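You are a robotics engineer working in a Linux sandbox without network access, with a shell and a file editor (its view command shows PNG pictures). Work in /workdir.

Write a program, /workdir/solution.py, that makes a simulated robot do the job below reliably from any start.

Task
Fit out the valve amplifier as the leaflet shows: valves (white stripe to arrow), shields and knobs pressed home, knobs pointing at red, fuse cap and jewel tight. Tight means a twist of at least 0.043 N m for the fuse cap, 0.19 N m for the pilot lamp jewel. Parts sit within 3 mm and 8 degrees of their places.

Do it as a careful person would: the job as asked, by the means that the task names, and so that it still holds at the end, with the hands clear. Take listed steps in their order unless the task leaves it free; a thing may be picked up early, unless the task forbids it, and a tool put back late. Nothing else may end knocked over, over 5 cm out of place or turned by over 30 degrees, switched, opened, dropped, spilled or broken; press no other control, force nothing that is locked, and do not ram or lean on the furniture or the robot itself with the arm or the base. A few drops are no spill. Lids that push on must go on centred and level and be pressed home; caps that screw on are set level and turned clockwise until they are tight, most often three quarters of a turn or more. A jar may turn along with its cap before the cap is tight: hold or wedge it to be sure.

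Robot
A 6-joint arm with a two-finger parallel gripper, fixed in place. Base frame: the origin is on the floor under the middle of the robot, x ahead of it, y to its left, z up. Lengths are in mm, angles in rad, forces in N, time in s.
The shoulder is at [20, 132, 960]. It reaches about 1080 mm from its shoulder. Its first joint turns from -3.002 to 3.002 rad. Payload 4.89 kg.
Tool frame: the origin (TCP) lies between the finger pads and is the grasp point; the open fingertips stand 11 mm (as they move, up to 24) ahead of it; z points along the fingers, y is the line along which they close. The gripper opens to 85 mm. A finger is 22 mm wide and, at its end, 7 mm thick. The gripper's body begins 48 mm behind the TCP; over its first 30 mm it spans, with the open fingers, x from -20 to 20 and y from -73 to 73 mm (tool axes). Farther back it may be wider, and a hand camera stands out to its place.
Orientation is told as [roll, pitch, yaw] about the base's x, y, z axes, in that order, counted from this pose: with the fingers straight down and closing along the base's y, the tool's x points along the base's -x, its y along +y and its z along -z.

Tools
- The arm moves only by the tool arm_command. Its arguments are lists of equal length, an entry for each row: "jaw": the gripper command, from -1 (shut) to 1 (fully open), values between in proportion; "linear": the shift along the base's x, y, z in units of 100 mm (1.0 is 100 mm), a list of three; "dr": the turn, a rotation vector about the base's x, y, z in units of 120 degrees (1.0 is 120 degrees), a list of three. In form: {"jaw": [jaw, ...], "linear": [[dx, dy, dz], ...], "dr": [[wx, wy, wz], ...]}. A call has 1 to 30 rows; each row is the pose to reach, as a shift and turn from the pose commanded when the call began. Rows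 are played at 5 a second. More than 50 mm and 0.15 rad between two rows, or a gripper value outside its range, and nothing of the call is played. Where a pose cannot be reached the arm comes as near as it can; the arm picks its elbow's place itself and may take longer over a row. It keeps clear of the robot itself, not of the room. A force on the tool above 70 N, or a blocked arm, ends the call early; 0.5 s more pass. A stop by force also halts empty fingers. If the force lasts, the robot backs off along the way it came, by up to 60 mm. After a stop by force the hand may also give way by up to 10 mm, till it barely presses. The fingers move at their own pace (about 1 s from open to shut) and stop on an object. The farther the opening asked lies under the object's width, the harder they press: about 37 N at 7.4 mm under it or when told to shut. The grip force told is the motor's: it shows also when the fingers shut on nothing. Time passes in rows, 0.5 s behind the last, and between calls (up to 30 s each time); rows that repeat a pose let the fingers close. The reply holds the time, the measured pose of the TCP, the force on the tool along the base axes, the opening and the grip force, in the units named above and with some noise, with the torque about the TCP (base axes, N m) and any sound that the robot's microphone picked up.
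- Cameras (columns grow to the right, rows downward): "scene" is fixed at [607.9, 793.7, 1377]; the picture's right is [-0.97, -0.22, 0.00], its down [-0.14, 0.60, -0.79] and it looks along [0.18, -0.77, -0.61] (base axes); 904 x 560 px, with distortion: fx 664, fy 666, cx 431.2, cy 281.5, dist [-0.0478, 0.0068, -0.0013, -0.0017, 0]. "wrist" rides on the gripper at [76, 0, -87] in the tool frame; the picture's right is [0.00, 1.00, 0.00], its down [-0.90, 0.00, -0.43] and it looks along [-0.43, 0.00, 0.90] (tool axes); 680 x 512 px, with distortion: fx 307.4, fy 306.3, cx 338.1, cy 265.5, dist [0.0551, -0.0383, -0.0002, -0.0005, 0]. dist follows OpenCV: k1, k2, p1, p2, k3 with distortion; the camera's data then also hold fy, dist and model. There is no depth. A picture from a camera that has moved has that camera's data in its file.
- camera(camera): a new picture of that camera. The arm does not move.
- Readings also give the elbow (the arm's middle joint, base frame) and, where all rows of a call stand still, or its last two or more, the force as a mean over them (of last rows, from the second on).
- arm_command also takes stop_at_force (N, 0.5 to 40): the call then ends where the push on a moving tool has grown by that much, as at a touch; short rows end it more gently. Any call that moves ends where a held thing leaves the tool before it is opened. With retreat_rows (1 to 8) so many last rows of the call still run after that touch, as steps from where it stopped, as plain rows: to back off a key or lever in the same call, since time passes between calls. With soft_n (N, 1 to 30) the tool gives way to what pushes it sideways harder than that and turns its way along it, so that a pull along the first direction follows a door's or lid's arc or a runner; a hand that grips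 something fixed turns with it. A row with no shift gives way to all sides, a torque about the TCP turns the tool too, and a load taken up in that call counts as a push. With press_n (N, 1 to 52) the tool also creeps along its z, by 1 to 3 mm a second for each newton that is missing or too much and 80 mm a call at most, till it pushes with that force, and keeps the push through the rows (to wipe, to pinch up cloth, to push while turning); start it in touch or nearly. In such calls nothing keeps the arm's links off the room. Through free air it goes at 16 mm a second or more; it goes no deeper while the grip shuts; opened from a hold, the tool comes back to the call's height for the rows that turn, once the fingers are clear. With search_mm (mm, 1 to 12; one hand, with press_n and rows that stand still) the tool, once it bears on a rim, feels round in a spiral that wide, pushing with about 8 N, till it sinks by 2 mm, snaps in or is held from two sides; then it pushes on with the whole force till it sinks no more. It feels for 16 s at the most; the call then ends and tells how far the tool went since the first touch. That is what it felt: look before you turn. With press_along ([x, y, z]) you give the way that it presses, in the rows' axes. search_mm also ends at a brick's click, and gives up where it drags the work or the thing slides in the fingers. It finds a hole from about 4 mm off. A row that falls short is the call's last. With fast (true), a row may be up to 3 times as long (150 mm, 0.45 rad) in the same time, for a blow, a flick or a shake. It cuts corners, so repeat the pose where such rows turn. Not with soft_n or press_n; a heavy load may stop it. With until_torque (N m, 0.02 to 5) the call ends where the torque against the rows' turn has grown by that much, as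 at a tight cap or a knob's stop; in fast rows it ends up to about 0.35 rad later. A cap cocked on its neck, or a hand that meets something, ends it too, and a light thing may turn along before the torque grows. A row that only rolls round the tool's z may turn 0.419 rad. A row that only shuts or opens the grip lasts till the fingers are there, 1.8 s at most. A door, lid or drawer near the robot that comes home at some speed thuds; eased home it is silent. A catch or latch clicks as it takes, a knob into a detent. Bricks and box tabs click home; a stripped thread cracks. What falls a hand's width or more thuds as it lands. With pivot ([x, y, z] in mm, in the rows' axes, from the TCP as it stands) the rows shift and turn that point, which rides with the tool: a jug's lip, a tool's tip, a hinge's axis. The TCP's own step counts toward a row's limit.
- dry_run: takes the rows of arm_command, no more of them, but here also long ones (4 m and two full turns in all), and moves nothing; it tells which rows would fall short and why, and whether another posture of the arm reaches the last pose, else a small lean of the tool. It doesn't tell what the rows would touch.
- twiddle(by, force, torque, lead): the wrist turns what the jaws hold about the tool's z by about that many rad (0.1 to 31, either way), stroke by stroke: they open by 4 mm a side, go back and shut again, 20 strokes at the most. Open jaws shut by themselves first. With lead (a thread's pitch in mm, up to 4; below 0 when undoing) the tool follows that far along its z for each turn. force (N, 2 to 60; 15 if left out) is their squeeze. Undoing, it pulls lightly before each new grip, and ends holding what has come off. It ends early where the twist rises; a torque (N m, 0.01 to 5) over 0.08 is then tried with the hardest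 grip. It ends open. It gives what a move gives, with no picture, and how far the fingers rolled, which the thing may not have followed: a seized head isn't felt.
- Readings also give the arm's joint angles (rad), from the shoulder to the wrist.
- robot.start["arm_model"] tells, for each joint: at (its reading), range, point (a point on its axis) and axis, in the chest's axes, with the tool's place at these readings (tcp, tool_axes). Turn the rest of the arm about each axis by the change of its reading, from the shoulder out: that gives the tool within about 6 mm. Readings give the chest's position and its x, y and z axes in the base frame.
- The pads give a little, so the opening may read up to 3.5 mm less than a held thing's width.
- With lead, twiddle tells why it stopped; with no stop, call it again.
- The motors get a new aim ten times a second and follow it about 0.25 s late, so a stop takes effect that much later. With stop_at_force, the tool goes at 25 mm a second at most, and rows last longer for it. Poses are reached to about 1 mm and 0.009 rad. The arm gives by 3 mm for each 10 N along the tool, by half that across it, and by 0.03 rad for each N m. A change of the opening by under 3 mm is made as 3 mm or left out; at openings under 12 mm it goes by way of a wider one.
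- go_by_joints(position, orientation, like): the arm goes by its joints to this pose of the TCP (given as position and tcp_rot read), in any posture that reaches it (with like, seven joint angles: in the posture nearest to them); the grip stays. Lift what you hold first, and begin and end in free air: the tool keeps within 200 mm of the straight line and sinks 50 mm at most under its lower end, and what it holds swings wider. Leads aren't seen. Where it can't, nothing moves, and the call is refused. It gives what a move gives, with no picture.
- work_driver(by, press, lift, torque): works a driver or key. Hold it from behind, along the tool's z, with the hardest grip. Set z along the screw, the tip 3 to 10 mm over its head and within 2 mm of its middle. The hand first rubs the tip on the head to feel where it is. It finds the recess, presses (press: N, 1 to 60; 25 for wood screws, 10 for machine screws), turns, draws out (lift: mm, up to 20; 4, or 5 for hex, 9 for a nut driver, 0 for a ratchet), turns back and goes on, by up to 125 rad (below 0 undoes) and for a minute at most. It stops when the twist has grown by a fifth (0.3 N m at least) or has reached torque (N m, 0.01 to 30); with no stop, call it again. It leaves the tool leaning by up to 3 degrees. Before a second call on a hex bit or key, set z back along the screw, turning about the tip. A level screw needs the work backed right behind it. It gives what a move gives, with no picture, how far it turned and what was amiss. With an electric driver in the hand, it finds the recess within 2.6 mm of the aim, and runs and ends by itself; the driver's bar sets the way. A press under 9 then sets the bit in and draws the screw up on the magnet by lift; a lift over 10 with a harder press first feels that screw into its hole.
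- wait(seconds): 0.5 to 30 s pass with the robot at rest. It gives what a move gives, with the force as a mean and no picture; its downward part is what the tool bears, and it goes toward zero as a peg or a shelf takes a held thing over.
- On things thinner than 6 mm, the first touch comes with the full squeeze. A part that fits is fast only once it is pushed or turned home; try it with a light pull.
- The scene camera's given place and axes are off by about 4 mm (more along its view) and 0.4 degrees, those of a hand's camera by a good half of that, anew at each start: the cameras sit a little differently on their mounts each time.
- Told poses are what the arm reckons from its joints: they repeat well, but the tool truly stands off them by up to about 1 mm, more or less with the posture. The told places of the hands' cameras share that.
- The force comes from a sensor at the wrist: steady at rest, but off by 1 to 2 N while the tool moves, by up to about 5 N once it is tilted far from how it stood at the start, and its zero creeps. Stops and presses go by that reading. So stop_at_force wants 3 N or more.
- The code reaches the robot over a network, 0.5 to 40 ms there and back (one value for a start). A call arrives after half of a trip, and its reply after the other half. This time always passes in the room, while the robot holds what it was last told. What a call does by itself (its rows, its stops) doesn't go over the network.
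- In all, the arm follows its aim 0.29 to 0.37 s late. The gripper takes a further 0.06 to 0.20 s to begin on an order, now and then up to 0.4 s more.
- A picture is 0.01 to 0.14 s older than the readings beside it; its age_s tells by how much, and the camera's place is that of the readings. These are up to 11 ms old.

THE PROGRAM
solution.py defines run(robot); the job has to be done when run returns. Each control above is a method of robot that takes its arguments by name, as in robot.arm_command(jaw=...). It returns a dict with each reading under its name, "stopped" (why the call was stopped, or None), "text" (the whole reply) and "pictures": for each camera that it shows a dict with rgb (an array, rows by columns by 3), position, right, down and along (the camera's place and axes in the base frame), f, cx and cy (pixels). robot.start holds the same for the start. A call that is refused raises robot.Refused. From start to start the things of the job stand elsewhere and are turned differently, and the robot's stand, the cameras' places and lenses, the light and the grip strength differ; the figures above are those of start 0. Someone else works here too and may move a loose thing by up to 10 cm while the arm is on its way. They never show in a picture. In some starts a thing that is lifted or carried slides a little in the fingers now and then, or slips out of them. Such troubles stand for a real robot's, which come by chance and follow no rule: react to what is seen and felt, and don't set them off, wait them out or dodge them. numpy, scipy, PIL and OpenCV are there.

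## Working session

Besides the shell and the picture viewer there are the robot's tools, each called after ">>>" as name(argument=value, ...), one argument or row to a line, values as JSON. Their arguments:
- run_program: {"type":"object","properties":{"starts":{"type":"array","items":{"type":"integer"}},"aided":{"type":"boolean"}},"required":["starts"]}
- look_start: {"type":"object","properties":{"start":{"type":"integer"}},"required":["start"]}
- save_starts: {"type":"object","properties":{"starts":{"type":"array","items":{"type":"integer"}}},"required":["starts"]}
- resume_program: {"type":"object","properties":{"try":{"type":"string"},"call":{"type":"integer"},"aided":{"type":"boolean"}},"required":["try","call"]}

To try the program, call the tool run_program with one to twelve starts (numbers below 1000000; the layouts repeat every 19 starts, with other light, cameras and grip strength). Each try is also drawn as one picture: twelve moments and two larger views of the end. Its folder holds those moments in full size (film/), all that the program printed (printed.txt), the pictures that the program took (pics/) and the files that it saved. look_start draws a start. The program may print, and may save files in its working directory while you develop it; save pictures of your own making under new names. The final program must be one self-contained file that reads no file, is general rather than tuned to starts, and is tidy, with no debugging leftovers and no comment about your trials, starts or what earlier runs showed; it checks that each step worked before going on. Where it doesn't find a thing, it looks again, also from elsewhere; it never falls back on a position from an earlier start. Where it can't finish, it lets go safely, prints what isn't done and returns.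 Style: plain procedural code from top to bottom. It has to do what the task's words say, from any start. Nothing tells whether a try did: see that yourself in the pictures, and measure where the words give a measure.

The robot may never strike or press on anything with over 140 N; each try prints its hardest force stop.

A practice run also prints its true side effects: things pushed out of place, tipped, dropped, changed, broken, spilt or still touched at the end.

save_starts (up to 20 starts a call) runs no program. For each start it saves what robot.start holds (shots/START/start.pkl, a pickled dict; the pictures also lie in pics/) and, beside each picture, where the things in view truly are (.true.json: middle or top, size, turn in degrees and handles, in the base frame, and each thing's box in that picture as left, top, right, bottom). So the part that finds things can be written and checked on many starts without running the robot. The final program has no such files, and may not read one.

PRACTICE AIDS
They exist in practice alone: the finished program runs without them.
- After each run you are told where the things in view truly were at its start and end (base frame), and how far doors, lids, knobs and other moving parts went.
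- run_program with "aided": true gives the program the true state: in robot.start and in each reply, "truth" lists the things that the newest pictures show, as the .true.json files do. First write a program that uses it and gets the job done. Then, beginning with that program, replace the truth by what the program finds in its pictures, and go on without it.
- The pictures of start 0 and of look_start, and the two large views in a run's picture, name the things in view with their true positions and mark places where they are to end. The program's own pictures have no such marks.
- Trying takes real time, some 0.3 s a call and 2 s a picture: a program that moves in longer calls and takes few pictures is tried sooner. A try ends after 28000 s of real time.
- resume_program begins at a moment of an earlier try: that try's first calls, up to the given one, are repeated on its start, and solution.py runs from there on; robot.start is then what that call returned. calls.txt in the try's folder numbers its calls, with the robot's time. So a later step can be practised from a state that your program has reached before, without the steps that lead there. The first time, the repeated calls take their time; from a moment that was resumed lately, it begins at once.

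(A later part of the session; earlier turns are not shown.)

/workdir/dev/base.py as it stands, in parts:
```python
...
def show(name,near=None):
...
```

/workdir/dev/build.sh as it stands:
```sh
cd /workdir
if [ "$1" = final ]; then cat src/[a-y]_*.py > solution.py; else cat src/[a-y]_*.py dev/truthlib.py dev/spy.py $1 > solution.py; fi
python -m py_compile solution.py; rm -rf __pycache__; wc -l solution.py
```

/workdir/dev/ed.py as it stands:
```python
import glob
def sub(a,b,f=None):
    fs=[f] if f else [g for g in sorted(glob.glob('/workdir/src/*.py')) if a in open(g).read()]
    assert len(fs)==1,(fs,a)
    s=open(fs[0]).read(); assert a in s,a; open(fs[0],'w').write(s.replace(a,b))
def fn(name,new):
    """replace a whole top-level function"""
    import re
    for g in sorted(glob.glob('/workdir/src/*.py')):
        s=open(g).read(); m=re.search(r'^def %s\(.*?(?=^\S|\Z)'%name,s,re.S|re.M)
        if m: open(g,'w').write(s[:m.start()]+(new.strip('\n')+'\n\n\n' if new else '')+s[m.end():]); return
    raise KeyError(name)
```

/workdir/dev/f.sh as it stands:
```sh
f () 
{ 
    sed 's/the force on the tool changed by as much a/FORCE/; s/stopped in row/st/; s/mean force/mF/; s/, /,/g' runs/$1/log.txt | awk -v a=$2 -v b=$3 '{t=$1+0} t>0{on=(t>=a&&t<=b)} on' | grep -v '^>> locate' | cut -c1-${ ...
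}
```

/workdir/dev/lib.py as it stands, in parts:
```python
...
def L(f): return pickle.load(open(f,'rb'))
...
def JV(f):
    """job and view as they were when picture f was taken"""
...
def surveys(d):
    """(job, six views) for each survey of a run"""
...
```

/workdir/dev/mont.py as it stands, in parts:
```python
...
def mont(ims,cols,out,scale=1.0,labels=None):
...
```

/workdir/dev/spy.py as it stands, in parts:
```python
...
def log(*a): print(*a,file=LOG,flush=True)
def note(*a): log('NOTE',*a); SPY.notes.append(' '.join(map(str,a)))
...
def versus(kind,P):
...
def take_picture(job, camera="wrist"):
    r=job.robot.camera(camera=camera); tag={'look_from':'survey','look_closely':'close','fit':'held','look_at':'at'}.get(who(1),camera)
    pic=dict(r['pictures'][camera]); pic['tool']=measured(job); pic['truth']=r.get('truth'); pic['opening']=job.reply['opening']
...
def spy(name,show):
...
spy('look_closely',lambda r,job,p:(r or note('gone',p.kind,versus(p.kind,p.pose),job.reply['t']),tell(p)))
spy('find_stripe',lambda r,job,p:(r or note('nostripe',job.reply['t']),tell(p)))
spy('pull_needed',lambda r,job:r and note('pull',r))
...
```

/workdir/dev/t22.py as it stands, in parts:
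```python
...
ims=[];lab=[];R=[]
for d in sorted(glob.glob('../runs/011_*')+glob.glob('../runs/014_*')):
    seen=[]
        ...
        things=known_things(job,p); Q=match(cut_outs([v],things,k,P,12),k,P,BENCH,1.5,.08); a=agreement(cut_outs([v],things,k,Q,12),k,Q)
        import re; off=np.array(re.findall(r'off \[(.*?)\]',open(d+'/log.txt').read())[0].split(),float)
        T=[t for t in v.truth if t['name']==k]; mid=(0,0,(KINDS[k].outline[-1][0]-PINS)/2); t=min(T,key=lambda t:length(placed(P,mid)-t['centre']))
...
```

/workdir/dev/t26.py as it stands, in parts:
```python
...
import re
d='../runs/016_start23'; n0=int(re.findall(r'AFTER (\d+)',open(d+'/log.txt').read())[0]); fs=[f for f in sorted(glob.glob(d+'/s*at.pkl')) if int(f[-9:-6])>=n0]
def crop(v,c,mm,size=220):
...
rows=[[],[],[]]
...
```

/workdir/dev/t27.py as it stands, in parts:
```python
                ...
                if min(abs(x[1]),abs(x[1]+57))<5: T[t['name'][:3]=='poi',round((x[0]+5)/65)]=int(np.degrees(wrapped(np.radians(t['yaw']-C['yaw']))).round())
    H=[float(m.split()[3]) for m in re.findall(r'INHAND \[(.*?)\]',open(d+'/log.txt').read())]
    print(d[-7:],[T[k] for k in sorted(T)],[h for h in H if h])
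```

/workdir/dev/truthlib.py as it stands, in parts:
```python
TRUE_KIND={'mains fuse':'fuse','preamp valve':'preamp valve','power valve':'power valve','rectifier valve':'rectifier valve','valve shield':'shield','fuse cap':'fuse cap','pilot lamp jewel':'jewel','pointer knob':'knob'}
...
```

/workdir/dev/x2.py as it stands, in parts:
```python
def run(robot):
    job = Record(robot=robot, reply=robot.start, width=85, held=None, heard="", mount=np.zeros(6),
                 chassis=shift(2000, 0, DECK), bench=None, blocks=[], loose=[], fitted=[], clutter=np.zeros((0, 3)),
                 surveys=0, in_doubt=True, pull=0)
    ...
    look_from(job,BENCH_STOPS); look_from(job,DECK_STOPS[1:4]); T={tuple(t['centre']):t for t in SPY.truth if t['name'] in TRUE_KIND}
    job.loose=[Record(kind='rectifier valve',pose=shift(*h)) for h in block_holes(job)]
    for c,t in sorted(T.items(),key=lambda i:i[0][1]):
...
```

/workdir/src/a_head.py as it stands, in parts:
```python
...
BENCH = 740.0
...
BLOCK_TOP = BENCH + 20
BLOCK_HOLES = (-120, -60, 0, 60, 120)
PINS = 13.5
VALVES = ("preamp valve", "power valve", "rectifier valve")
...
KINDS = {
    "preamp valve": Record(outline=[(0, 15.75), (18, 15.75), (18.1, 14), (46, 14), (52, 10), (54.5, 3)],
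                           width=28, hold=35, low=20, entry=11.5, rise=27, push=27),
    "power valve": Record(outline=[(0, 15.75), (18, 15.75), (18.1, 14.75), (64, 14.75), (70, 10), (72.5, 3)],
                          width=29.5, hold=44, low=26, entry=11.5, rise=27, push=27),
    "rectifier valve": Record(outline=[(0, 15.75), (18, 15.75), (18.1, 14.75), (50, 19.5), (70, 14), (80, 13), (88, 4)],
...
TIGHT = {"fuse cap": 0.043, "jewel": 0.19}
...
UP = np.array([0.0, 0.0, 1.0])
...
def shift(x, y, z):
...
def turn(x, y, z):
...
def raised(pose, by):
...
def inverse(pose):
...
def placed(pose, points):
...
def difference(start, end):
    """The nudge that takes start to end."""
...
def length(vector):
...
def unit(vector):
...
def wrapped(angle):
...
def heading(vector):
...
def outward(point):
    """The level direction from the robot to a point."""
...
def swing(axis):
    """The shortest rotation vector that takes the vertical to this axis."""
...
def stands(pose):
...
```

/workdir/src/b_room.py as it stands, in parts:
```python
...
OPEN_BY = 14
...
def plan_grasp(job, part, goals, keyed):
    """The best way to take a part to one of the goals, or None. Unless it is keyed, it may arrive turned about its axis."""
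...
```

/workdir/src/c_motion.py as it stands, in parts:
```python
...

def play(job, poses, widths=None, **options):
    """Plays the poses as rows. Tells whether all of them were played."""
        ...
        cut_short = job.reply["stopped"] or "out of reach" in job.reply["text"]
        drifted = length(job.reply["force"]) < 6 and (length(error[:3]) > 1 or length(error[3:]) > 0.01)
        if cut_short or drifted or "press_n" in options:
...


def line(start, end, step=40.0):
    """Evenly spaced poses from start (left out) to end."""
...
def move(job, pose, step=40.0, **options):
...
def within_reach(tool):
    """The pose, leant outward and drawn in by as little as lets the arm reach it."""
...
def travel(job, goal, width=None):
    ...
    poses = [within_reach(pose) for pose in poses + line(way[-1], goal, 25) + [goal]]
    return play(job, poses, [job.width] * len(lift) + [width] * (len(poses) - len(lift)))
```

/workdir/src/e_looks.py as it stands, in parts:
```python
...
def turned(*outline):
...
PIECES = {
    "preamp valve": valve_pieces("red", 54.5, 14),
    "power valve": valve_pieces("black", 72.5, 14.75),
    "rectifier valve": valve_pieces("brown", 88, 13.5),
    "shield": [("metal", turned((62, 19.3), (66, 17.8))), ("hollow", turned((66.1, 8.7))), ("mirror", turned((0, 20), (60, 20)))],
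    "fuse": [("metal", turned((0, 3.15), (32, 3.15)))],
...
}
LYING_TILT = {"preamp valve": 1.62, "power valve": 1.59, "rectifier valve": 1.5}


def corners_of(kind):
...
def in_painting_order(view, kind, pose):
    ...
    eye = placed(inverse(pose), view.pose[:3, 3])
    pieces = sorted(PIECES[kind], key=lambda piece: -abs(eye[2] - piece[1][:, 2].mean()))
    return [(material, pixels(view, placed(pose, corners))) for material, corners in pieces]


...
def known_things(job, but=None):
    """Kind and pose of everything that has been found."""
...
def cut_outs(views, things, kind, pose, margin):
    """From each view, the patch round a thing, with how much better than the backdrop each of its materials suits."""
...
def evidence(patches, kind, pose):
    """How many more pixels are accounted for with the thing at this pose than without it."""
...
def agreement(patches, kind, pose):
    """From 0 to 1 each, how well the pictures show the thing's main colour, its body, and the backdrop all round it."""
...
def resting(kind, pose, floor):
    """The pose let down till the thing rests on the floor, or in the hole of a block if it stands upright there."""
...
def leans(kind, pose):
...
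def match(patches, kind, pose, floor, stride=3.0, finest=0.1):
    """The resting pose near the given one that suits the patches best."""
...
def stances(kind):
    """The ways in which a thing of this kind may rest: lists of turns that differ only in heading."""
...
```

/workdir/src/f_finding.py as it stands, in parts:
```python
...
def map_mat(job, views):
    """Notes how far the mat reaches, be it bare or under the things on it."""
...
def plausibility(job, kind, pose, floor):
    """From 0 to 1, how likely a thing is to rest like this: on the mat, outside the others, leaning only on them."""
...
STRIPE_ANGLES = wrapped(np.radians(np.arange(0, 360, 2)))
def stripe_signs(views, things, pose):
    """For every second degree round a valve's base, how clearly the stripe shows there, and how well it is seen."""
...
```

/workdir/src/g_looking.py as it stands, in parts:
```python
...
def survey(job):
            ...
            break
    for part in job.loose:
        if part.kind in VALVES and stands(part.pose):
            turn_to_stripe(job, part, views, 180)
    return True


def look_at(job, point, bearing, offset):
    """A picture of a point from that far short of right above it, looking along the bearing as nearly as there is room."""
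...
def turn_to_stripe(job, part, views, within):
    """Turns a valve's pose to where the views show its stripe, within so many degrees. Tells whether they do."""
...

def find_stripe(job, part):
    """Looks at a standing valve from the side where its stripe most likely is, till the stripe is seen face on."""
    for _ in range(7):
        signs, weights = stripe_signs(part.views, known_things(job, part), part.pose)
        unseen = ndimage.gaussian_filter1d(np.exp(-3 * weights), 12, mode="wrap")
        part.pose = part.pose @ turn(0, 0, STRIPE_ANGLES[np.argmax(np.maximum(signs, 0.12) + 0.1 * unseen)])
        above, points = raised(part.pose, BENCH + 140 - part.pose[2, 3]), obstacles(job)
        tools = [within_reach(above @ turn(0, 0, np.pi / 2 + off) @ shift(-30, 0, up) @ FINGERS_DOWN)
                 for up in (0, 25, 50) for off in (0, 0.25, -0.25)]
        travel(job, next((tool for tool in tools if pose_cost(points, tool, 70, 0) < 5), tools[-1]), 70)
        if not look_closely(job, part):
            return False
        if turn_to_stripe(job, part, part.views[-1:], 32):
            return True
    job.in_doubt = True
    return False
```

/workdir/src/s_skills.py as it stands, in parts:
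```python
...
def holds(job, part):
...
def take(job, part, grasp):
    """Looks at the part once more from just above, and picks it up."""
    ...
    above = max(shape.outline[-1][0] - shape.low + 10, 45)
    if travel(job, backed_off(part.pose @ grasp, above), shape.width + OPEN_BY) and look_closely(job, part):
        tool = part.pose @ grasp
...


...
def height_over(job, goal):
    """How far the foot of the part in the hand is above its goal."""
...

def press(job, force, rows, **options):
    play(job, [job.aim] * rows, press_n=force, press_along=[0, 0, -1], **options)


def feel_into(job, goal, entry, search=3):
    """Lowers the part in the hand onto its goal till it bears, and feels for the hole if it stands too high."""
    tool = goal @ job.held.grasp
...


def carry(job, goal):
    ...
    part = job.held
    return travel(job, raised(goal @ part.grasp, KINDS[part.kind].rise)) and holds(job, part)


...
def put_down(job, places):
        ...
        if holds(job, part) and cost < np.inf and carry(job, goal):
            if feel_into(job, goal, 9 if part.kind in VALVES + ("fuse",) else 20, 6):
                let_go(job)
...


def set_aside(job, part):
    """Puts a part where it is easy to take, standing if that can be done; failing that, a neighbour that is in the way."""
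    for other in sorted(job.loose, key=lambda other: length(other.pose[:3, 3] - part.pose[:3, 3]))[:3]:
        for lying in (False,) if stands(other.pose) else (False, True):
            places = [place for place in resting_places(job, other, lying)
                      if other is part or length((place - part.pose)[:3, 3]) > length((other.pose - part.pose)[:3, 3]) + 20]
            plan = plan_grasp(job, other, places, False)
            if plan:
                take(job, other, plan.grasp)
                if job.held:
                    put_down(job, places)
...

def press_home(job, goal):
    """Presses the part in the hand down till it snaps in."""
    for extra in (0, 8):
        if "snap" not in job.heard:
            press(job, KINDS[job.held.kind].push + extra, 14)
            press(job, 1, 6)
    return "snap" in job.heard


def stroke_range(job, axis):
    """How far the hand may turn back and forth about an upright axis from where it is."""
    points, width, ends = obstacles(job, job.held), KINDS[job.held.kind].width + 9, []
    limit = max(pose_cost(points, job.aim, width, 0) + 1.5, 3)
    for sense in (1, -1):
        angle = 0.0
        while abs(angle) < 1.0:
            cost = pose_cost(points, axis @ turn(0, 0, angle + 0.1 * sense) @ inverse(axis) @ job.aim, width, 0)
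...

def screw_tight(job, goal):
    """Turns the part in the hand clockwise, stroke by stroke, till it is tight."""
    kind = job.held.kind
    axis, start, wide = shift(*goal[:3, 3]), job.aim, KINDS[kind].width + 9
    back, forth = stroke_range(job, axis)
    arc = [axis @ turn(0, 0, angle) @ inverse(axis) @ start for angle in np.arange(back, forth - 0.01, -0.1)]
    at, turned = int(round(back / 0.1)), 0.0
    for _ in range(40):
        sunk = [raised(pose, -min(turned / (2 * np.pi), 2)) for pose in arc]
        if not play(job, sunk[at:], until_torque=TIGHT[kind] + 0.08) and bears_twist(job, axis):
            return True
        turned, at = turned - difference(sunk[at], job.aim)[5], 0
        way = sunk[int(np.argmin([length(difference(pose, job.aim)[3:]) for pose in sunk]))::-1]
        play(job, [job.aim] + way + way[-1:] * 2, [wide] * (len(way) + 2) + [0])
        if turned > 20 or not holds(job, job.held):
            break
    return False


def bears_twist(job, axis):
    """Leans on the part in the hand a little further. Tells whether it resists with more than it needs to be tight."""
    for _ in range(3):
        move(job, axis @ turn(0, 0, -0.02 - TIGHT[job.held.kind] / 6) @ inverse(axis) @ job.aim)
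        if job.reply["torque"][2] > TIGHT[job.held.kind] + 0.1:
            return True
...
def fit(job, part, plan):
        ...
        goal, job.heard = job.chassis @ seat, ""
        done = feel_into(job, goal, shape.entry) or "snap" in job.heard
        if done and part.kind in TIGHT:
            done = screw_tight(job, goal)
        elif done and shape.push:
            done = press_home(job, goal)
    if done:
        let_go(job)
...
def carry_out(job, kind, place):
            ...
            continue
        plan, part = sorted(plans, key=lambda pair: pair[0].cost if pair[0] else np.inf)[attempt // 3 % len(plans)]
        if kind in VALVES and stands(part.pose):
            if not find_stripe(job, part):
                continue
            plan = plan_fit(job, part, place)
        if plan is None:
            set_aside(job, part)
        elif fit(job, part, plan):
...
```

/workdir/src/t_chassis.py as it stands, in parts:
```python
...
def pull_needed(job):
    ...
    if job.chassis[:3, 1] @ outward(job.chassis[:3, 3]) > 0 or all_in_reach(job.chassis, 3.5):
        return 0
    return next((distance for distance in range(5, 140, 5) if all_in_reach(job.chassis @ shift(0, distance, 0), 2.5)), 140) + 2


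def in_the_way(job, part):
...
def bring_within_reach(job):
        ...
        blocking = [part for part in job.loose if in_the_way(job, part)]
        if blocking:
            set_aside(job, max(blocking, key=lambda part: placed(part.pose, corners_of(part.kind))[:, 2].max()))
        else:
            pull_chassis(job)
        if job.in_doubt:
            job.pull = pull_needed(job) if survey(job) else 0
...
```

```bash
cd /workdir/dev && export OMP_NUM_THREADS=1 && cp -r ../src ../v/src_014 && cat > e1.py <<'E'
from ed import *
sub('''LYING_TILT = {"preamp valve": 1.62, "power valve": 1.59, "rectifier valve": 1.5}
''','''# The rectifier's glass bulge shows only from straight above.
BULGE = ("steel", turned((50, 19.3)))
LYING_TILT = {"preamp valve": 1.62, "power valve": 1.59, "rectifier valve": 1.5}
''')
sub('''    pieces = sorted(PIECES[kind], key=lambda piece: -abs(eye[2] - piece[1][:, 2].mean()))
''','''    bulges = kind == "rectifier valve" and length(eye[:2]) < 0.2 * eye[2]
    pieces = sorted(PIECES[kind] + [BULGE] * int(bulges), key=lambda piece: -abs(eye[2] - piece[1][:, 2].mean()))
''')
sub('''        return 0
    if leans(kind, pose):''','''        return 0
    if 1e-4 < length(swing(pose[:3, 2])) < 0.25:
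        return 0
    if leans(kind, pose):''')
fn('look_closely','''
def sighted(job, part, views):
    """The part's pose as the views show it, or None if the last of them doesn't show the part where it was."""
    things = known_things(job, part)
    pose = match(cut_outs(views, things, part.kind, part.pose, 12), part.kind, part.pose, part.floor, 1.5, 0.08)
    _, body, rim = agreement(cut_outs(views[-1:], things, part.kind, pose, 12), part.kind, pose)
    if body * rim < 0.2 or length(pose[:3, 3] - part.pose[:3, 3]) > (9 if stands(pose) else 18):
        job.in_doubt = True
        return None
    return pose


def look_closely(job, part):
    """Refines a part's pose from right above it. Tells whether the part is still there."""
    middle = placed(part.pose, corners_of(part.kind).mean(0))
    part.views = part.views + [look_at(job, middle, heading(outward(middle)), 0)]
    if not stands(part.pose):
        part.pose = best_stance(job, part)
    pose = sighted(job, part, part.views)
    if pose is not None:
        part.pose = pose
    return pose is not None
''')
fn('turn_to_stripe','''
def stripe_angle(job, part, pose, views, within):
    """How far, within so many degrees, the stripe stands round from where the pose has it. None if it doesn't show."""
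    signs, _ = stripe_signs(views, known_things(job, part), pose)
    signs[np.abs(STRIPE_ANGLES) > np.radians(within)] = 0
    if signs.max() < 0.2:
        return None
    peak = STRIPE_ANGLES[np.argmax(signs)]
    offsets = wrapped(STRIPE_ANGLES - peak)
    return peak + np.average(offsets, weights=np.maximum(signs - signs.max() / 3, 0) * (np.abs(offsets) < 0.25))
''')
fn('find_stripe','''
def find_stripe(job, part):
    """Looks at a standing valve from the sides where its stripe most likely is, till the stripe is seen face on."""
    views, untried = list(part.views), np.ones(len(STRIPE_ANGLES))
    for _ in range(9):
        signs, weights = stripe_signs(views, known_things(job, part), part.pose)
        unseen = ndimage.gaussian_filter1d(np.exp(-3 * weights), 12, mode="wrap")
        side = STRIPE_ANGLES[np.argmax(untried * (np.clip(signs, 0.12, 0.4) + 0.1 * unseen + signs / 100))]
        untried *= np.minimum(np.abs(wrapped(STRIPE_ANGLES - side)) / 0.7, 1)
        pose = part.pose @ turn(0, 0, side)
        views.append(look_at(job, placed(pose, (0, 0, 30)), heading(pose[:, 1]), 106))
        seen = sighted(job, part, views[-1:])
        if seen is None:
            return False
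        across = unit(np.cross(UP, (pose - views[-1].pose)[:3, 3]))
        angle = stripe_angle(job, part, shift(*across * (across @ (seen - pose)[:3, 3])) @ pose, views[-1:], 32)
        if angle is not None:
            part.pose = pose @ turn(0, 0, angle)
            return True
    return False
''')
sub('''    for part in job.loose:
        if part.kind in VALVES and stands(part.pose):
            turn_to_stripe(job, part, views, 180)
    return True
''','''    for part in job.loose:
        if part.kind in VALVES and stands(part.pose):
            part.pose = part.pose @ turn(0, 0, stripe_angle(job, part, part.pose, views, 180) or 0)
    return True
''')
fn('block_holes','''
def best_stance(job, part):
    """Of the ways in which a part may rest where it is, the one that suits its views best."""
    middle = shift(0, 0, KINDS[part.kind].outline[-1][0] / 2)
    patches, spot = cut_outs(part.views, known_things(job, part), part.kind, part.pose, 30), (part.pose @ middle)[:3, 3]
    ends = [turn(0, 0, heading(part.pose[:, 2]) + half_turn) for half_turn in (0, np.pi)]
    poses = [match(patches, part.kind, shift(*spot) @ end @ ways[0] @ inverse(middle), part.floor)
             for end in ends for ways in stances(part.kind)]
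    return max(poses + [part.pose], key=lambda pose: evidence(patches, part.kind, pose) * plausibility(job, part.kind, pose, part.floor) ** 0.5)


def block_holes(job):
    return [placed(block.pose, (x, 0, 0)) for block in job.blocks if block.kind == "valve block" for x in BLOCK_HOLES]
''')
E
python e1.py; cat > t25.py <<'E'
from lib import *
import re
from collections import defaultdict
D=defaultdict(list); ims=[];lab=[]
for d in sorted(glob.glob('../runs/015_*')):
    off=np.array(re.findall(r'off \[(.*?)\]',open(d+'/log.txt').read())[0].split(),float)
    j0,V=next(surveys(d)); map_mat(j0,V[:6])
    for f in sorted(glob.glob(d+'/s*at.pkl')):
        job,v=JV(f); job.mat=j0.mat; p=min(job.loose,key=lambda p:length((placed(p.pose,corners_of(p.kind).mean(0))-v.pose[:3,3])[:2])); k=p.kind
        P=p.pose
        if stands(P): P=p.pose=resting(k,shift(*P[:3,3])@turn(0,0,heading(P[:,0])),p.floor)
        p.views=V[:6]+[v]
        if not stands(P):
            for Q in (P,P@shift(0,0,66)@turn(np.pi,0,0)):
                t0=time.time(); p.pose=Q; p.pose=best_stance(job,p); print(d,p.pose[:3,2:].T.ravel(),time.time()-t0)
        Q=sighted(job,p,p.views); R=sighted(job,p,[v]); a=agreement(cut_outs([v],known_things(job,p),k,Q,12),k,Q)
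        mid=(0,2.7*(k=='knob'),(KINDS[k].outline[-1][0]-PINS*(k in VALVES))/2); t=min((t for t in v.truth if TRUE_KIND.get(t['name'])==k),key=lambda t:length(placed(P,mid)-t['centre']))
        e=[(placed(X,mid)-t['centre']-off)@v.tool[:3,:2] for X in (Q,R)]
        D[k,stands(P)].append(np.r_[e[0],e[1],a]); 
for k in D: a=np.array(D[k]); print(k[0],k[1],len(a),a.mean(0),a.std(0)[:4])
E
python t25.py
cat > t28.py <<'E'
from lib import *
# oblique presence check on the fuse
for d in sorted(glob.glob('../runs/014_*')):
    fs=sorted(glob.glob(d+'/s*.pkl'))
    for f,g in zip(fs,fs[1:]):
        if 'close' in f and 'held' in g and L(g)['held'][0]=='fuse':
            job,v=JV(f); p=[p for p in job.loose if p.kind=='fuse'][0]; th=known_things(job,p); pa=cut_outs([v],th,'fuse',p.pose,12); Q=match(pa,'fuse',p.pose,p.floor,1.5,.08)
            print(d,(Q-p.pose)[:3,3],agreement(pa,'fuse',Q))
E
python t28.py
```

```text
../runs/015_start1 [ -0.75  -0.67  -0.02 841.67 514.88 756.09] 0.5420999526977539
../runs/015_start1 [ -0.75  -0.67  -0.02 841.65 514.71 756.09] 0.63529372215271
../runs/015_start24 [  0.13  -0.99  -0.02 818.06 173.75 756.09] 0.6927611827850342
../runs/015_start24 [  0.13  -0.99  -0.02 818.52 173.31 756.09] 0.618988037109375
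../runs/015_start34 [  0.67  -0.74  -0.02 729.54 456.13 756.09] 0.6410064697265625
../runs/015_start34 [  0.66  -0.75  -0.02 729.75 456.1  756.09] 0.6012811660766602
shield True 8 [ 0.12  0.91 -0.05  0.81  0.89  0.8   0.98] [0.51 0.5  0.54 0.51]
jewel True 4 [0.12 0.2  0.35 0.31 0.84 0.88 0.94] [0.55 0.46 0.47 0.42]
fuse cap True 4 [-0.1   0.29 -0.18  0.37  0.92  0.78  0.96] [0.47 0.36 0.47 0.56]
preamp valve True 8 [-0.22  0.19 -0.29  0.05  0.    0.77  0.96] [0.34 0.27 0.43 0.76]
power valve True 5 [-0.43  0.38 -0.46  0.46  0.    0.88  0.97] [0.37 0.27 0.41 0.24]
fuse True 4 [-0.02  0.27 -0.04  0.07  0.69  0.52  0.91] [0.45 0.48 0.49 0.47]
rectifier valve True 4 [-0.25  0.21 -0.08 -0.01  0.    0.74  0.89] [0.45 0.41 0.29 0.37]
knob True 12 [-0.13  0.04 -0.05  0.2   0.98  0.97  0.96] [0.38 0.43 0.47 0.43]
power valve False 3 [-0.06  0.16  0.02 -0.05  0.72  0.77  0.84] [0.54 0.23 0.34 0.21]
../runs/014_start23 [-1.31  0.    0.  ] [0.36 0.   0.94]
../runs/014_start26 [6.   0.75 0.  ] [0.37 0.03 0.9 ]
../runs/014_start27 [ 0.75 -0.75  0.  ] [0.37 0.   0.87]
../runs/014_start30 [ 0.  -1.5  0. ] [0.36 0.   0.94]
../runs/014_start32 [-0.56  0.56  0.  ] [0.36 0.   0.94]
../runs/014_start34 [-0.19  0.    0.  ] [0.39 0.01 0.94]
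../runs/014_start47 [4.5 0.  0. ] [0.37 0.   0.92]
```

```bash
cd /workdir/dev && export OMP_NUM_THREADS=1 && cat >> t26.py <<'E'
k=0
for d in sorted(glob.glob('../runs/014_*'))[:6]:
    fs=sorted(glob.glob(d+'/s*.pkl'))
    for f,g in zip(fs,fs[1:]):
        if 'close' in f and 'held' in g and L(g)['held'][0]=='fuse' and k<3:
            job,v=JV(f); p=[p for p in job.loose if p.kind=='fuse'][0]; rows[k].append(crop(v,placed(p.pose,(0,0,20)),40)); k+=1
mont(sum(rows,[]),len(rows[0]),'../v/a.png')
E
python t26.py; cat ../runs/016_start23/printed.txt | cut -c1-400
```

```text
{'name': 'mains fuse', 'centre': [748.0, -97.0, 756.0], 'size': [6.0, 6.0, 32.0], 'yaw': -139.0, 'tilt': 0, 'foot_top_z': [740.0, 772.0]}
valve 755.0 91;  knob 748.0 110; e cap 749.0 89; hield 761.0 90; jewel 804.0 124; hield 817.0 90;  knob 804.0 0; valve 812.0 91; 
```

View /workdir/v/a.png

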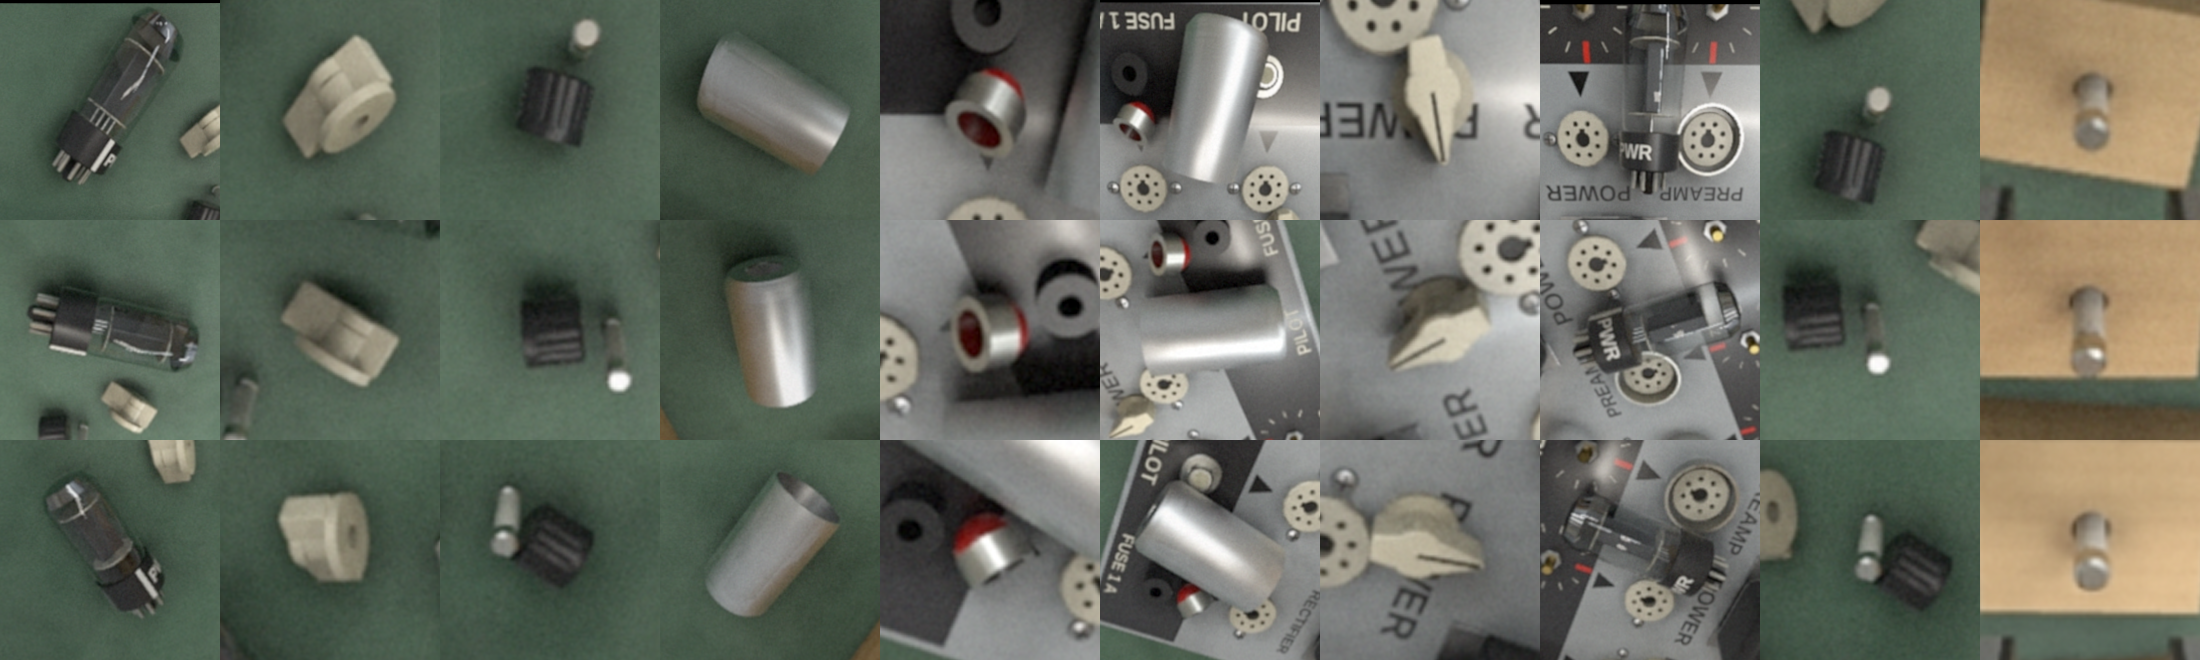

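```bash
cd /workdir/dev && export OMP_NUM_THREADS=1 && cat > e2.py <<'E'
from ed import *
sub('''def look_closely(job, part):''','''def still_there(job, part):
    """Whether a new picture shows the part where it was. Of a fuse in its block, the block is the easier to see."""
    if part.kind == "fuse" and BENCH < part.floor < BLOCK_TOP:
        part = next(block for block in job.blocks if block.kind == "fuse block")
    return sighted(job, part, [take_picture(job)]) is not None


def look_closely(job, part):''')
sub('''shape.width + OPEN_BY) and look_closely(job, part):''','''shape.width + OPEN_BY) and still_there(job, part):''')
sub('''def play(job, poses''','''def felt(job):
    """The force and the torque on the tool, counted from the last reading in free air."""
    return np.r_[job.reply["force"], job.reply["torque"]] - job.tare


def play(job, poses''')
sub('''length(job.reply["force"]) < 6 and''','''length(felt(job)[:3]) < 3 and''')
sub('''    return play(job, poses, [job.width] * len(lift) + [width] * (len(poses) - len(lift)))
''','''    arrived = play(job, poses, [job.width] * len(lift) + [width] * (len(poses) - len(lift)))
    if arrived and length(job.reply["force"]) < 9:
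        job.tare = job.tare + felt(job)
    return arrived
''')
sub('''heard="", mount=np.zeros(6),
''','''heard="", tare=np.zeros(6), mount=np.zeros(6),
''')
fn('press','''
def press(job, force, rows, **options):
    """Bears down with that force. Unless it searches, the hand also gives way to what pushes it sideways."""
    eased = job.aim if options else shift(*0.18 * felt(job)[:2], 0) @ job.aim
    play(job, [eased] * rows, press_n=force, press_along=[0, 0, -1], **options)
''')
fn('feel_into','''
def feel_into(job, goal, entry, search=4):
    """Lowers the part in the hand onto its goal till it bears, and feels for the hole if it stands too high."""
    tool = goal @ job.held.grasp
    above = raised(tool, job.aim[2, 3] - tool[2, 3] - 2)
    move(job, within_reach(above))
    play(job, [within_reach(pose) for pose in line(above, tool, 4)] + [raised(tool, -1)] * 2, stop_at_force=5)
    if height_over(job, goal) > entry:
        for rows, options in ((8, {}), (5, {}), (6, {"search_mm": search}), (5, {})):
            if height_over(job, goal) > entry and holds(job, job.held):
                press(job, 10 if options else 7, rows, **options)
        press(job, 1, 4)
    return height_over(job, goal) <= entry and holds(job, job.held)
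''')
sub('''KINDS[part.kind].rise)) and holds(job, part)''','''KINDS[part.kind].rise + 12)) and holds(job, part)''')
sub('''9 if part.kind in VALVES + ("fuse",) else 20, 6)''','''7 if part.kind in VALVES + ("fuse",) else 30, 6)''')
fn('press_home','''
def press_home(job, goal):
    """Presses the part in the hand down till it snaps in, or at least resists a light pull."""
    shape = KINDS[job.held.kind]
    for extra in (0, 8):
        if "snap" not in job.heard and (not extra or height_over(job, goal) <= shape.entry):
            press(job, shape.push + extra, 14)
            press(job, 1, 6)
    if "snap" in job.heard or height_over(job, goal) > 4:
        return "snap" in job.heard
    move(job, raised(job.aim, 1.5))
    fast = felt(job)[2] < -2.5
    press(job, shape.push, 14)
    press(job, 1, 6)
    return fast
''')
fn('screw_tight','''
def screw_tight(job, goal):
    """Seats the part in the hand on its thread and turns it clockwise, stroke by stroke, till it is tight."""
    press(job, 4, 6)
    press(job, 2, 4)
    kind, start = job.held.kind, job.aim
    axis, wide = shift(*(start @ inverse(job.held.grasp))[:3, 3]), KINDS[kind].width + 9
    back, forth = stroke_range(job, axis)
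    arc = [axis @ turn(0, 0, angle) @ inverse(axis) @ start for angle in np.arange(back, forth - 0.01, -0.1)]
    at, turned, ease = int(round(back / 0.1)), 0.0, np.zeros(2)
    for _ in range(45):
        moved = shift(*ease, -min(turned / (2 * np.pi), 2))
        stroke = [moved @ pose for pose in arc]
        ease = ease + 0.05 * felt(job)[:2]
        if not play(job, stroke[at:], until_torque=TIGHT[kind] + 0.08) and bears_twist(job, moved @ axis):
            return True
        turned, at, ease = turned - difference(stroke[at], job.aim)[5], 0, ease + 0.05 * felt(job)[:2]
        way = stroke[int(np.argmin([length(difference(pose, job.aim)[3:]) for pose in stroke]))::-1]
        play(job, [job.aim] + way + way[-1:] * 2, [wide] * (len(way) + 2) + [0])
        if turned > 20 or not holds(job, job.held):
            break
    return False
''')
sub('''        if job.reply["torque"][2] > TIGHT[job.held.kind] + 0.1:''','''        if felt(job)[5] - np.cross((axis - job.aim)[:3, 3], felt(job)[:3])[2] > TIGHT[job.held.kind] + 0.1:''')
sub('''def screw_tight(job, goal):''','''def screw_tight(job):''')
sub('''        done = feel_into(job, goal, shape.entry) or "snap" in job.heard
        if done and part.kind in TIGHT:
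            done = screw_tight(job, goal)
        elif done and shape.push:
            done = press_home(job, goal)
''','''        done = feel_into(job, goal, shape.entry)
        if shape.push:
            done = holds(job, part) and press_home(job, goal)
        elif done and part.kind in TIGHT:
            done = screw_tight(job)
''')
sub('''            plan = plan_grasp(job, other, places, False)
            if plan:
                take(job, other, plan.grasp)
''','''            plan = plan_grasp(job, other, places, False)
            if plan:
                take(job, other, plan.grasp)
''')
sub('''    for other in sorted(job.loose, key=lambda other: length(other.pose[:3, 3] - part.pose[:3, 3]))[:3]:
''','''    for other in sorted(job.loose, key=lambda other: length(other.pose[:3, 3] - part.pose[:3, 3]))[:3]:
        if other is not part and not look_closely(job, other):
            return
''')
sub('''        if kind in VALVES and stands(part.pose):
            if not find_stripe(job, part):
                continue
            plan = plan_fit(job, part, place)
        if plan is None:
''','''        ready = look_closely(job, part) and (kind not in VALVES or stands(part.pose) and find_stripe(job, part))
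        if job.in_doubt:
            continue
        plan = plan_fit(job, part, place) if ready else None
        if plan is None:
''')
sub('''        plan, part = sorted(plans''','''        _, part = sorted(plans''')
sub('''        if blocking:
            set_aside(job, max(blocking, key=lambda part: placed(part.pose, corners_of(part.kind))[:, 2].max()))
        else:
            pull_chassis(job)
''','''        tallest = max(blocking, key=lambda part: placed(part.pose, corners_of(part.kind))[:, 2].max(), default=None)
        if tallest is None:
            pull_chassis(job)
        elif look_closely(job, tallest):
            set_aside(job, tallest)
''')
E
python e2.py; sed -i "s/'look_closely':'close'/'still_there':'close'/" spy.py; cat >> spy.py <<'E'
spy('still_there',lambda r,job,p:(r or note('notthere',p.kind,versus(p.kind,p.pose),job.reply['t']),))
E
cd ..; . dev/f.sh; f 014_start30 275 390 150 | grep ">>"; f 014_start30 421 467 150 | grep ">>"
```

```text
>> look_closely 0.0s (True,'preamp valve [700.9 392.4 760.1] t1 err [ 0.1 -0.7  0.4  0.8 -1.3]')
>> find_stripe 0.1s (True,'preamp valve [700.9 392.4 760.1] t1 err [ 0.1 -0.7  0.4 -0.3 -1.3]')
>> look_closely 0.1s (True,'preamp valve [700.4 392.  760.1] t1 err [ 0.6 -0.4  0.4 -0.3 -1.3]')
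>> fit 0.3s (True,'cost 6.1 tilt 10')
>> carry_out 1.8s True
>> look_closely 0.1s (True,'preamp valve [738.2  93.4 756.6] t93 err [-0.  -2.2 -0.6  0.   0.2]')
>> set_aside 0.9s None
>> look_closely 0.0s (True,'preamp valve [692.9 332.7 760. ] t0 err [  -0.4   -1.     0.5 -100.     0. ]')
>> look_closely 0.0s (True,'preamp valve [692.3 331.9 760. ] t0 err [  0.2  -0.2   0.5 118.    0. ]')
>> look_closely 0.1s (True,'preamp valve [691.2 333.1 760. ] t0 err [  1.3  -1.3   0.5 152.    0. ]')
>> look_closely 0.0s (True,'preamp valve [690.8 332.9 760. ] t0 err [  1.7  -1.1   0.5 154.    0. ]')
>> look_closely 0.0s (True,'preamp valve [690.8 332.9 760. ] t0 err [  1.7  -1.1   0.5 154.    0. ]')
>> look_closely 0.1s (True,'preamp valve [691.4 333.2 760. ] t0 err [  1.1  -1.5   0.5 154.    0. ]')
>> look_closely 0.1s (True,'preamp valve [691.  332.9 760. ] t0 err [  1.5  -1.1   0.5 154.    0. ]')
>> find_stripe 0.9s (None,'preamp valve [691.  332.9 760. ] t0 err [  1.5  -1.1   0.5 154.    0. ]')
>> survey 15.7s True [817.6 343.6 795. ] off [-1.4 -0.4  0. ] mount [ 1.3 -3.   1.3 -2.4  0.8  0.5] clutter 2422
>> look_closely 0.0s (True,'preamp valve [692.3 332.7 760. ] t0 err [ 0.3 -1.1  0.5 -2.8 -0. ]')
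>> find_stripe 0.1s (True,'preamp valve [692.3 332.7 760. ] t0 err [ 0.3 -1.1  0.5  1.6 -0. ]')
>> look_closely 0.1s (True,'preamp valve [692.  332.2 760. ] t0 err [ 0.6 -0.6  0.5  1.6 -0. ]')
```

```bash
cd /workdir && sh dev/build.sh
```

```text
1489 solution.py
```

>>> run_program(
  starts=[24,36],
  aided=true,
)

```text
start 24: the program ran to its end; ended at 787 s after 336 calls; force stops 0; side effects: none; picture: runs/017_start24/film.png
truly, at the start (base frame, mm): amplifier chassis middle [843.0, -137.0, 801.0], turned 81.0 degrees; mains fuse middle [600.0, -222.0, 760.0], turned -85.0 degrees; preamp valve middle [662.0, 30.0, 781.0], turned -65.0 degrees; preamp valve middle [662.0, -150.0, 781.0], turned -125.0 degrees; valve shield middle [676.0, -270.0, 773.0], turned -61.0 degrees; valve shield middle [685.0, -379.0, 773.0], turned 81.0 degrees; power valve middle [823.0, 145.0, 755.0], turned -173.0 degrees; power valve middle [662.0, -90.0, 790.0], turned -50.0 degrees; rectifier valve middle [662.0, -30.0, 797.0], turned -115.0 degrees; fuse cap middle [617.0, -288.0, 748.0], turned -70.0 degrees; pilot lamp jewel middle [592.0, -359.0, 748.0], turned 111.0 degrees; pointer knob middle [688.0, 173.0, 748.0], turned -4.0 degrees; pointer knob middle [593.0, 69.0, 748.0], turned 49.0 degrees; pointer knob middle [589.0, -94.0, 748.0], turned 5.0 degrees; fuse block middle [600.0, -222.0, 748.0], turned -85.0 degrees; valve block middle [662.0, -30.0, 750.0], turned -90.0 degrees
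truly, at the end (base frame, mm): amplifier chassis middle [843.0, -137.0, 801.0], turned 81.0 degrees; preamp valve middle [821.0, -281.0, 821.0], turned 81.0 degrees; preamp valve middle [832.0, -211.0, 821.0], turned 82.0 degrees; valve shield middle [832.0, -211.0, 829.0], turned -116.0 degrees; valve shield middle [821.0, -281.0, 829.0], turned 102.0 degrees; power valve middle [853.0, -78.0, 830.0], turned 81.0 degrees; power valve middle [842.0, -142.0, 830.0], turned 81.0 degrees; rectifier valve middle [864.0, -4.0, 837.0], turned 81.0 degrees; fuse cap middle [923.0, -13.0, 816.0], turned -49.0 degrees; pilot lamp jewel middle [912.0, -82.0, 806.0], turned 142.0 degrees; pointer knob middle [898.0, -156.0, 807.0], turned 81.0 degrees; pointer knob middle [879.0, -284.0, 807.0], turned 82.0 degrees; pointer knob middle [888.0, -220.0, 807.0], turned 80.0 degrees; valve block middle [662.0, -30.0, 750.0], turned -90.0 degrees; fuse block middle [600.0, -222.0, 748.0], turned -85.0 degrees
aside pow  | cpu 45

start 36: the program ran to its end; ended at 864 s after 368 calls; force stops 0; side effects: none; picture: runs/017_start36/film.png
truly, at the start (base frame, mm): amplifier chassis middle [831.0, 330.0, 801.0], turned 92.0 degrees; mains fuse middle [524.0, 249.0, 760.0], turned -78.0 degrees; preamp valve middle [614.0, 411.0, 781.0], turned -55.0 degrees; preamp valve middle [643.0, 233.0, 781.0], turned -115.0 degrees; valve shield middle [627.0, 88.0, 773.0], turned -17.0 degrees; valve shield middle [580.0, 12.0, 773.0], turned -171.0 degrees; power valve middle [687.0, 480.0, 755.0], turned 104.0 degrees; power valve middle [633.0, 292.0, 790.0], turned -40.0 degrees; rectifier valve middle [623.0, 351.0, 797.0], turned -105.0 degrees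; fuse cap middle [614.0, 168.0, 748.0], turned -14.0 degrees; pilot lamp jewel middle [549.0, 79.0, 748.0], turned 16.0 degrees; pointer knob middle [625.0, 560.0, 748.0], turned 151.0 degrees; pointer knob middle [525.0, 396.0, 748.0], turned -134.0 degrees; pointer knob middle [505.0, 328.0, 748.0], turned 69.0 degrees; fuse block middle [524.0, 249.0, 748.0], turned -78.0 degrees; valve block middle [623.0, 351.0, 750.0], turned -80.0 degrees
truly, at the end (base frame, mm): amplifier chassis middle [831.0, 330.0, 801.0], turned 92.0 degrees; preamp valve middle [833.0, 255.0, 821.0], turned 90.0 degrees; preamp valve middle [835.0, 185.0, 821.0], turned 91.0 degrees; valve shield middle [833.0, 255.0, 829.0], turned -106.0 degrees; valve shield middle [835.0, 185.0, 829.0], turned -141.0 degrees; power valve middle [829.0, 390.0, 830.0], turned 92.0 degrees; power valve middle [831.0, 325.0, 830.0], turned 91.0 degrees; rectifier valve middle [827.0, 465.0, 838.0], turned 83.0 degrees; fuse cap middle [887.0, 467.0, 816.0], turned -42.0 degrees; pilot lamp jewel middle [889.0, 397.0, 807.0], turned 44.0 degrees; pointer knob middle [892.0, 192.0, 807.0], turned 90.0 degrees; pointer knob middle [888.0, 322.0, 807.0], turned 91.0 degrees; pointer knob middle [890.0, 257.0, 807.0], turned 92.0 degrees; valve block middle [623.0, 351.0, 750.0], turned -80.0 degrees; fuse block middle [524.0, 250.0, 748.0], turned -78.0 degrees; white patch lead middle [605.0, 650.0, 743.0]
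aside pow ; aside pow ; inhand rectifier valve [-1.   1.6  0.4 -4.4  0.8] 415.3; inhand fuse cap [-2.1  2.   0.9 -0.  -0.3] 493.7 | cpu 49
```

```bash
cd /workdir; . dev/f.sh; f 017_start36 385 445 170; f 017_start36 478 500 150; grep "survey" runs/017_start36/log.txt | grep ">>"; grep INHAND runs/017_start36/log.txt | tr '\n' ' '
```

```text
386.0 let_go<fit 4  [828.1,390.4,903.5] e [-1.7,0.7,-0.8] 0.002 F [0.3,-0.1,-0.4] Tz 0.0 op 38.4 
>> fit 0.5s (True,'cost 2.8 tilt 0')
>> carry_out 5.9s True
===== rectifier valve (135,0,4)
391.4 travel<look_at 19  [688.0,392.4,891.4] e [-0.0,0.1,0.0] 0.012 F [-0.3,-0.3,-0.5] Tz 0.01 op 75.7 
PIC 39 at
>> look_closely 0.2s (True,'rectifier valve [623.6 352.4 760. ] t0 err [-0.9 -0.4 -0.2  1.   0. ]')
394.7 travel<look_at 12  [594.4,359.8,880.3] e [-0.1,0.2,0.3] 0.003 F [-0.5,-0.7,0.3] Tz 0.0 op 75.7 
PIC 40 at
>> find_stripe 0.2s (True,'rectifier valve [623.6 352.4 760. ] t0 err [-0.9 -0.4 -0.2  0.9  0. ]')
397.9 travel<take 9  [623.8,351.5,881.6] e [-0.2,-0.5,0.1] 0.007 F [-0.6,0.7,-0.6] Tz 0.01 op 52.4 
PIC 41 close
>> still_there 0.1s (True,)
399.1 move<take 2  [623.9,351.6,876.4] e [-0.1,-0.4,-0.1] 0.007 F [-0.4,0.0,-0.2] Tz 0.01 op 52.4 
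402.3 take<fit 8 {'stop_at_force': 8} [624.1,351.8,816.6] e [0.1,-0.2,0.1] 0.007 F [0.2,-0.3,-0.2] Tz 0.02 op 52.4 
404.4 set_fingers<take 1  [624.1,351.9,817.0] e [0.1,-0.1,0.5] 0.007 F [0.3,-0.4,0.3] Tz 0.02 op 38.9 
405.8 move<take 4  [623.8,351.9,838.1] e [-0.2,-0.1,-0.4] 0.007 F [-0.1,-0.3,-1.0] Tz -0.01 op 38.9 
415.3 travel<carry 40  [827.0,465.6,893.9] e [0.1,-0.5,-0.6] 0.004 F [-0.3,-0.6,-0.8] Tz 0.02 op 38.4 
PIC 42 held
INHAND [-1.   1.6  0.4 -4.4  0.8]
NOTE inhand rectifier valve [-1.   1.6  0.4 -4.4  0.8] 415.3
416.5 move<feel_into 2  [827.1,465.7,892.8] e [0.2,-0.4,0.3] 0.002 F [-0.2,-0.5,-0.8] Tz 0.03 op 38.4 
418.7 feel_into<fit 12 {'stop_at_force': 5} [826.7,465.7,870.7] e [-0.2,-0.4,16.2] 0.003 F [0.8,-0.4,0.6] Tz 0.02 op 38.0 st 8: FORCEs was asked; the commanded pose now l
421.0 press<feel_into 8 {'press_n': 7} [826.7,465.7,870.7] e [-0.2,-0.0,0.0] 0.0 F [-0.4,-0.7,7.0] Tz 0.01 op 38.0 
422.6 press<feel_into 5 {'press_n': 7} [826.8,465.7,870.7] e [0.1,0.0,0.0] 0.0 F [-0.2,-0.7,7.1] Tz 0.02 op 38.0 
427.2 press<feel_into 6 {'press_n': 10,'search_mm': 4} [827.7,467.4,863.1] e [0.9,1.7,-7.6] 0.023 F [0.2,-0.3,0.9] Tz 0.02 op 38.0 the tool went since the first touch: [0
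428.7 press<feel_into 4 {'press_n': 1} [827.7,467.4,863.1] e [-0.1,-0.1,0.0] 0.001 F [0.2,-0.4,2.4] Tz 0.0 op 38.0 
432.1 press<press_home 14 {'press_n': 27} [828.7,466.6,857.5] e [0.9,-0.8,-5.6] 0.008 F [-2.7,-3.8,26.4] Tz 0.0 op 38.0 heard: snap
434.0 press<press_home 6 {'press_n': 1} [828.9,466.6,857.5] e [0.6,0.6,0.0] 0.004 F [2.0,-1.7,1.0] Tz -0.01 op 38.0 
435.2 set_fingers<let_go 1  [828.2,467.2,857.5] e [-0.7,0.6,0.0] 0.0 F [0.7,-0.3,0.3] Tz 0.01 op 47.1 
436.9 let_go<fit 5  [827.5,466.9,920.7] e [-1.3,0.7,0.2] 0.0 F [-0.3,-0.3,-0.4] Tz 0.0 op 47.1 
>> fit 0.5s (True,'cost 1.0 tilt 5')
>> carry_out 1.3s True
===== fuse (135,-60,-1)
444.7 travel<look_at 27  [590.0,285.7,849.7] e [-0.3,-0.2,-0.3] 0.004 F [0.2,-0.6,-0.2] Tz 0.02 op 75.2 
PIC 43 at
>> look_closely 0.1s (True,'fuse [523.6 250.1 744. ] t0 err [ 0.1 -0.1  0.   0.   0. ]')
481.1 travel<take 12  [610.0,166.9,813.3] e [-0.1,0.4,-0.1] 0.003 F [0.3,-0.6,0.2] Tz 0.04 op 32.9 
PIC 47 close
>> still_there 0.1s (True,)
482.3 move<take 2  [610.0,166.7,808.3] e [-0.1,0.2,-0.1] 0.003 F [0.3,-0.5,0.2] Tz 0.03 op 32.9 
484.7 take<fit 6 {'stop_at_force': 8} [610.3,166.6,767.9] e [0.2,0.1,-0.5] 0.003 F [0.0,-0.4,0.6] Tz 0.02 op 32.9 
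486.2 set_fingers<take 1  [610.3,166.6,767.9] e [0.2,0.1,-0.5] 0.003 F [-0.1,0.0,0.6] Tz 0.02 op 18.9 
487.6 move<take 4  [609.5,167.2,790.1] e [-0.6,0.7,-0.3] 0.002 F [0.1,-0.7,-0.5] Tz 0.0 op 18.9 
493.7 travel<carry 23  [883.2,467.0,866.6] e [0.4,-0.3,0.2] 0.005 F [0.2,-0.1,-0.4] Tz 0.02 op 18.9 
PIC 48 held
INHAND [-2.1  2.   0.9 -0.  -0.3]
NOTE inhand fuse cap [-2.1  2.   0.9 -0.  -0.3] 493.7
494.9 move<feel_into 2  [883.2,467.2,864.6] e [0.4,-0.1,0.2] 0.005 F [0.1,-0.4,-0.8] Tz 0.03 op 18.9 
497.3 feel_into<fit 10 {'stop_at_force': 5} [883.2,466.3,838.7] e [0.4,-1.0,3.3] 0.006 F [0.3,-0.4,-0.3] Tz 0.02 op 18.4 st 9: FORCEs was asked; the c
499.1 press<screw_tight 6 {'press_n': 4} [883.2,466.3,838.7] e [-0.0,0.1,0.0] 0.004 F [-1.0,-3.9,2.9] Tz -0.01 op 18.4 
>> survey 23.7s True [830.6 331.  795. ] off [-0.4  1.   0. ] mount [ 0.3  0.3  1.6 -0.7  3.  -4.4] clutter 1964
INHAND [-0.7  1.4  0.1 -0.4 -0.2] INHAND [-0.1  1.7  0.6 -0.7 -0.1] INHAND [ 0.1  1.7 -0.6 -0.  -0.1] INHAND [ 0.1  1.2  0.4 -0.  -0.2] INHAND [ 0.4  2.3  1.6  0.4 -0.1] INHAND [-0.8  1.8  0.5  0.7 -0.1] INHAND [-1.   1.6  0.4 -4.4  0.8] INHAND [-0.5  1.1  0.1  0.  -0.4] INHAND [-2.1  2.   0.9 -0.  -0.3] INHAND [ 0.3  1.4 -0.4  0.  -0.1] INHAND [-1.3  1.  -0.  -1.6 -0.2] INHAND [ 0.5  1.5  1.1 -0.4 -0.4] INHAND [-1.7  1.2 -0.7 -0.7 -0.2] 
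```

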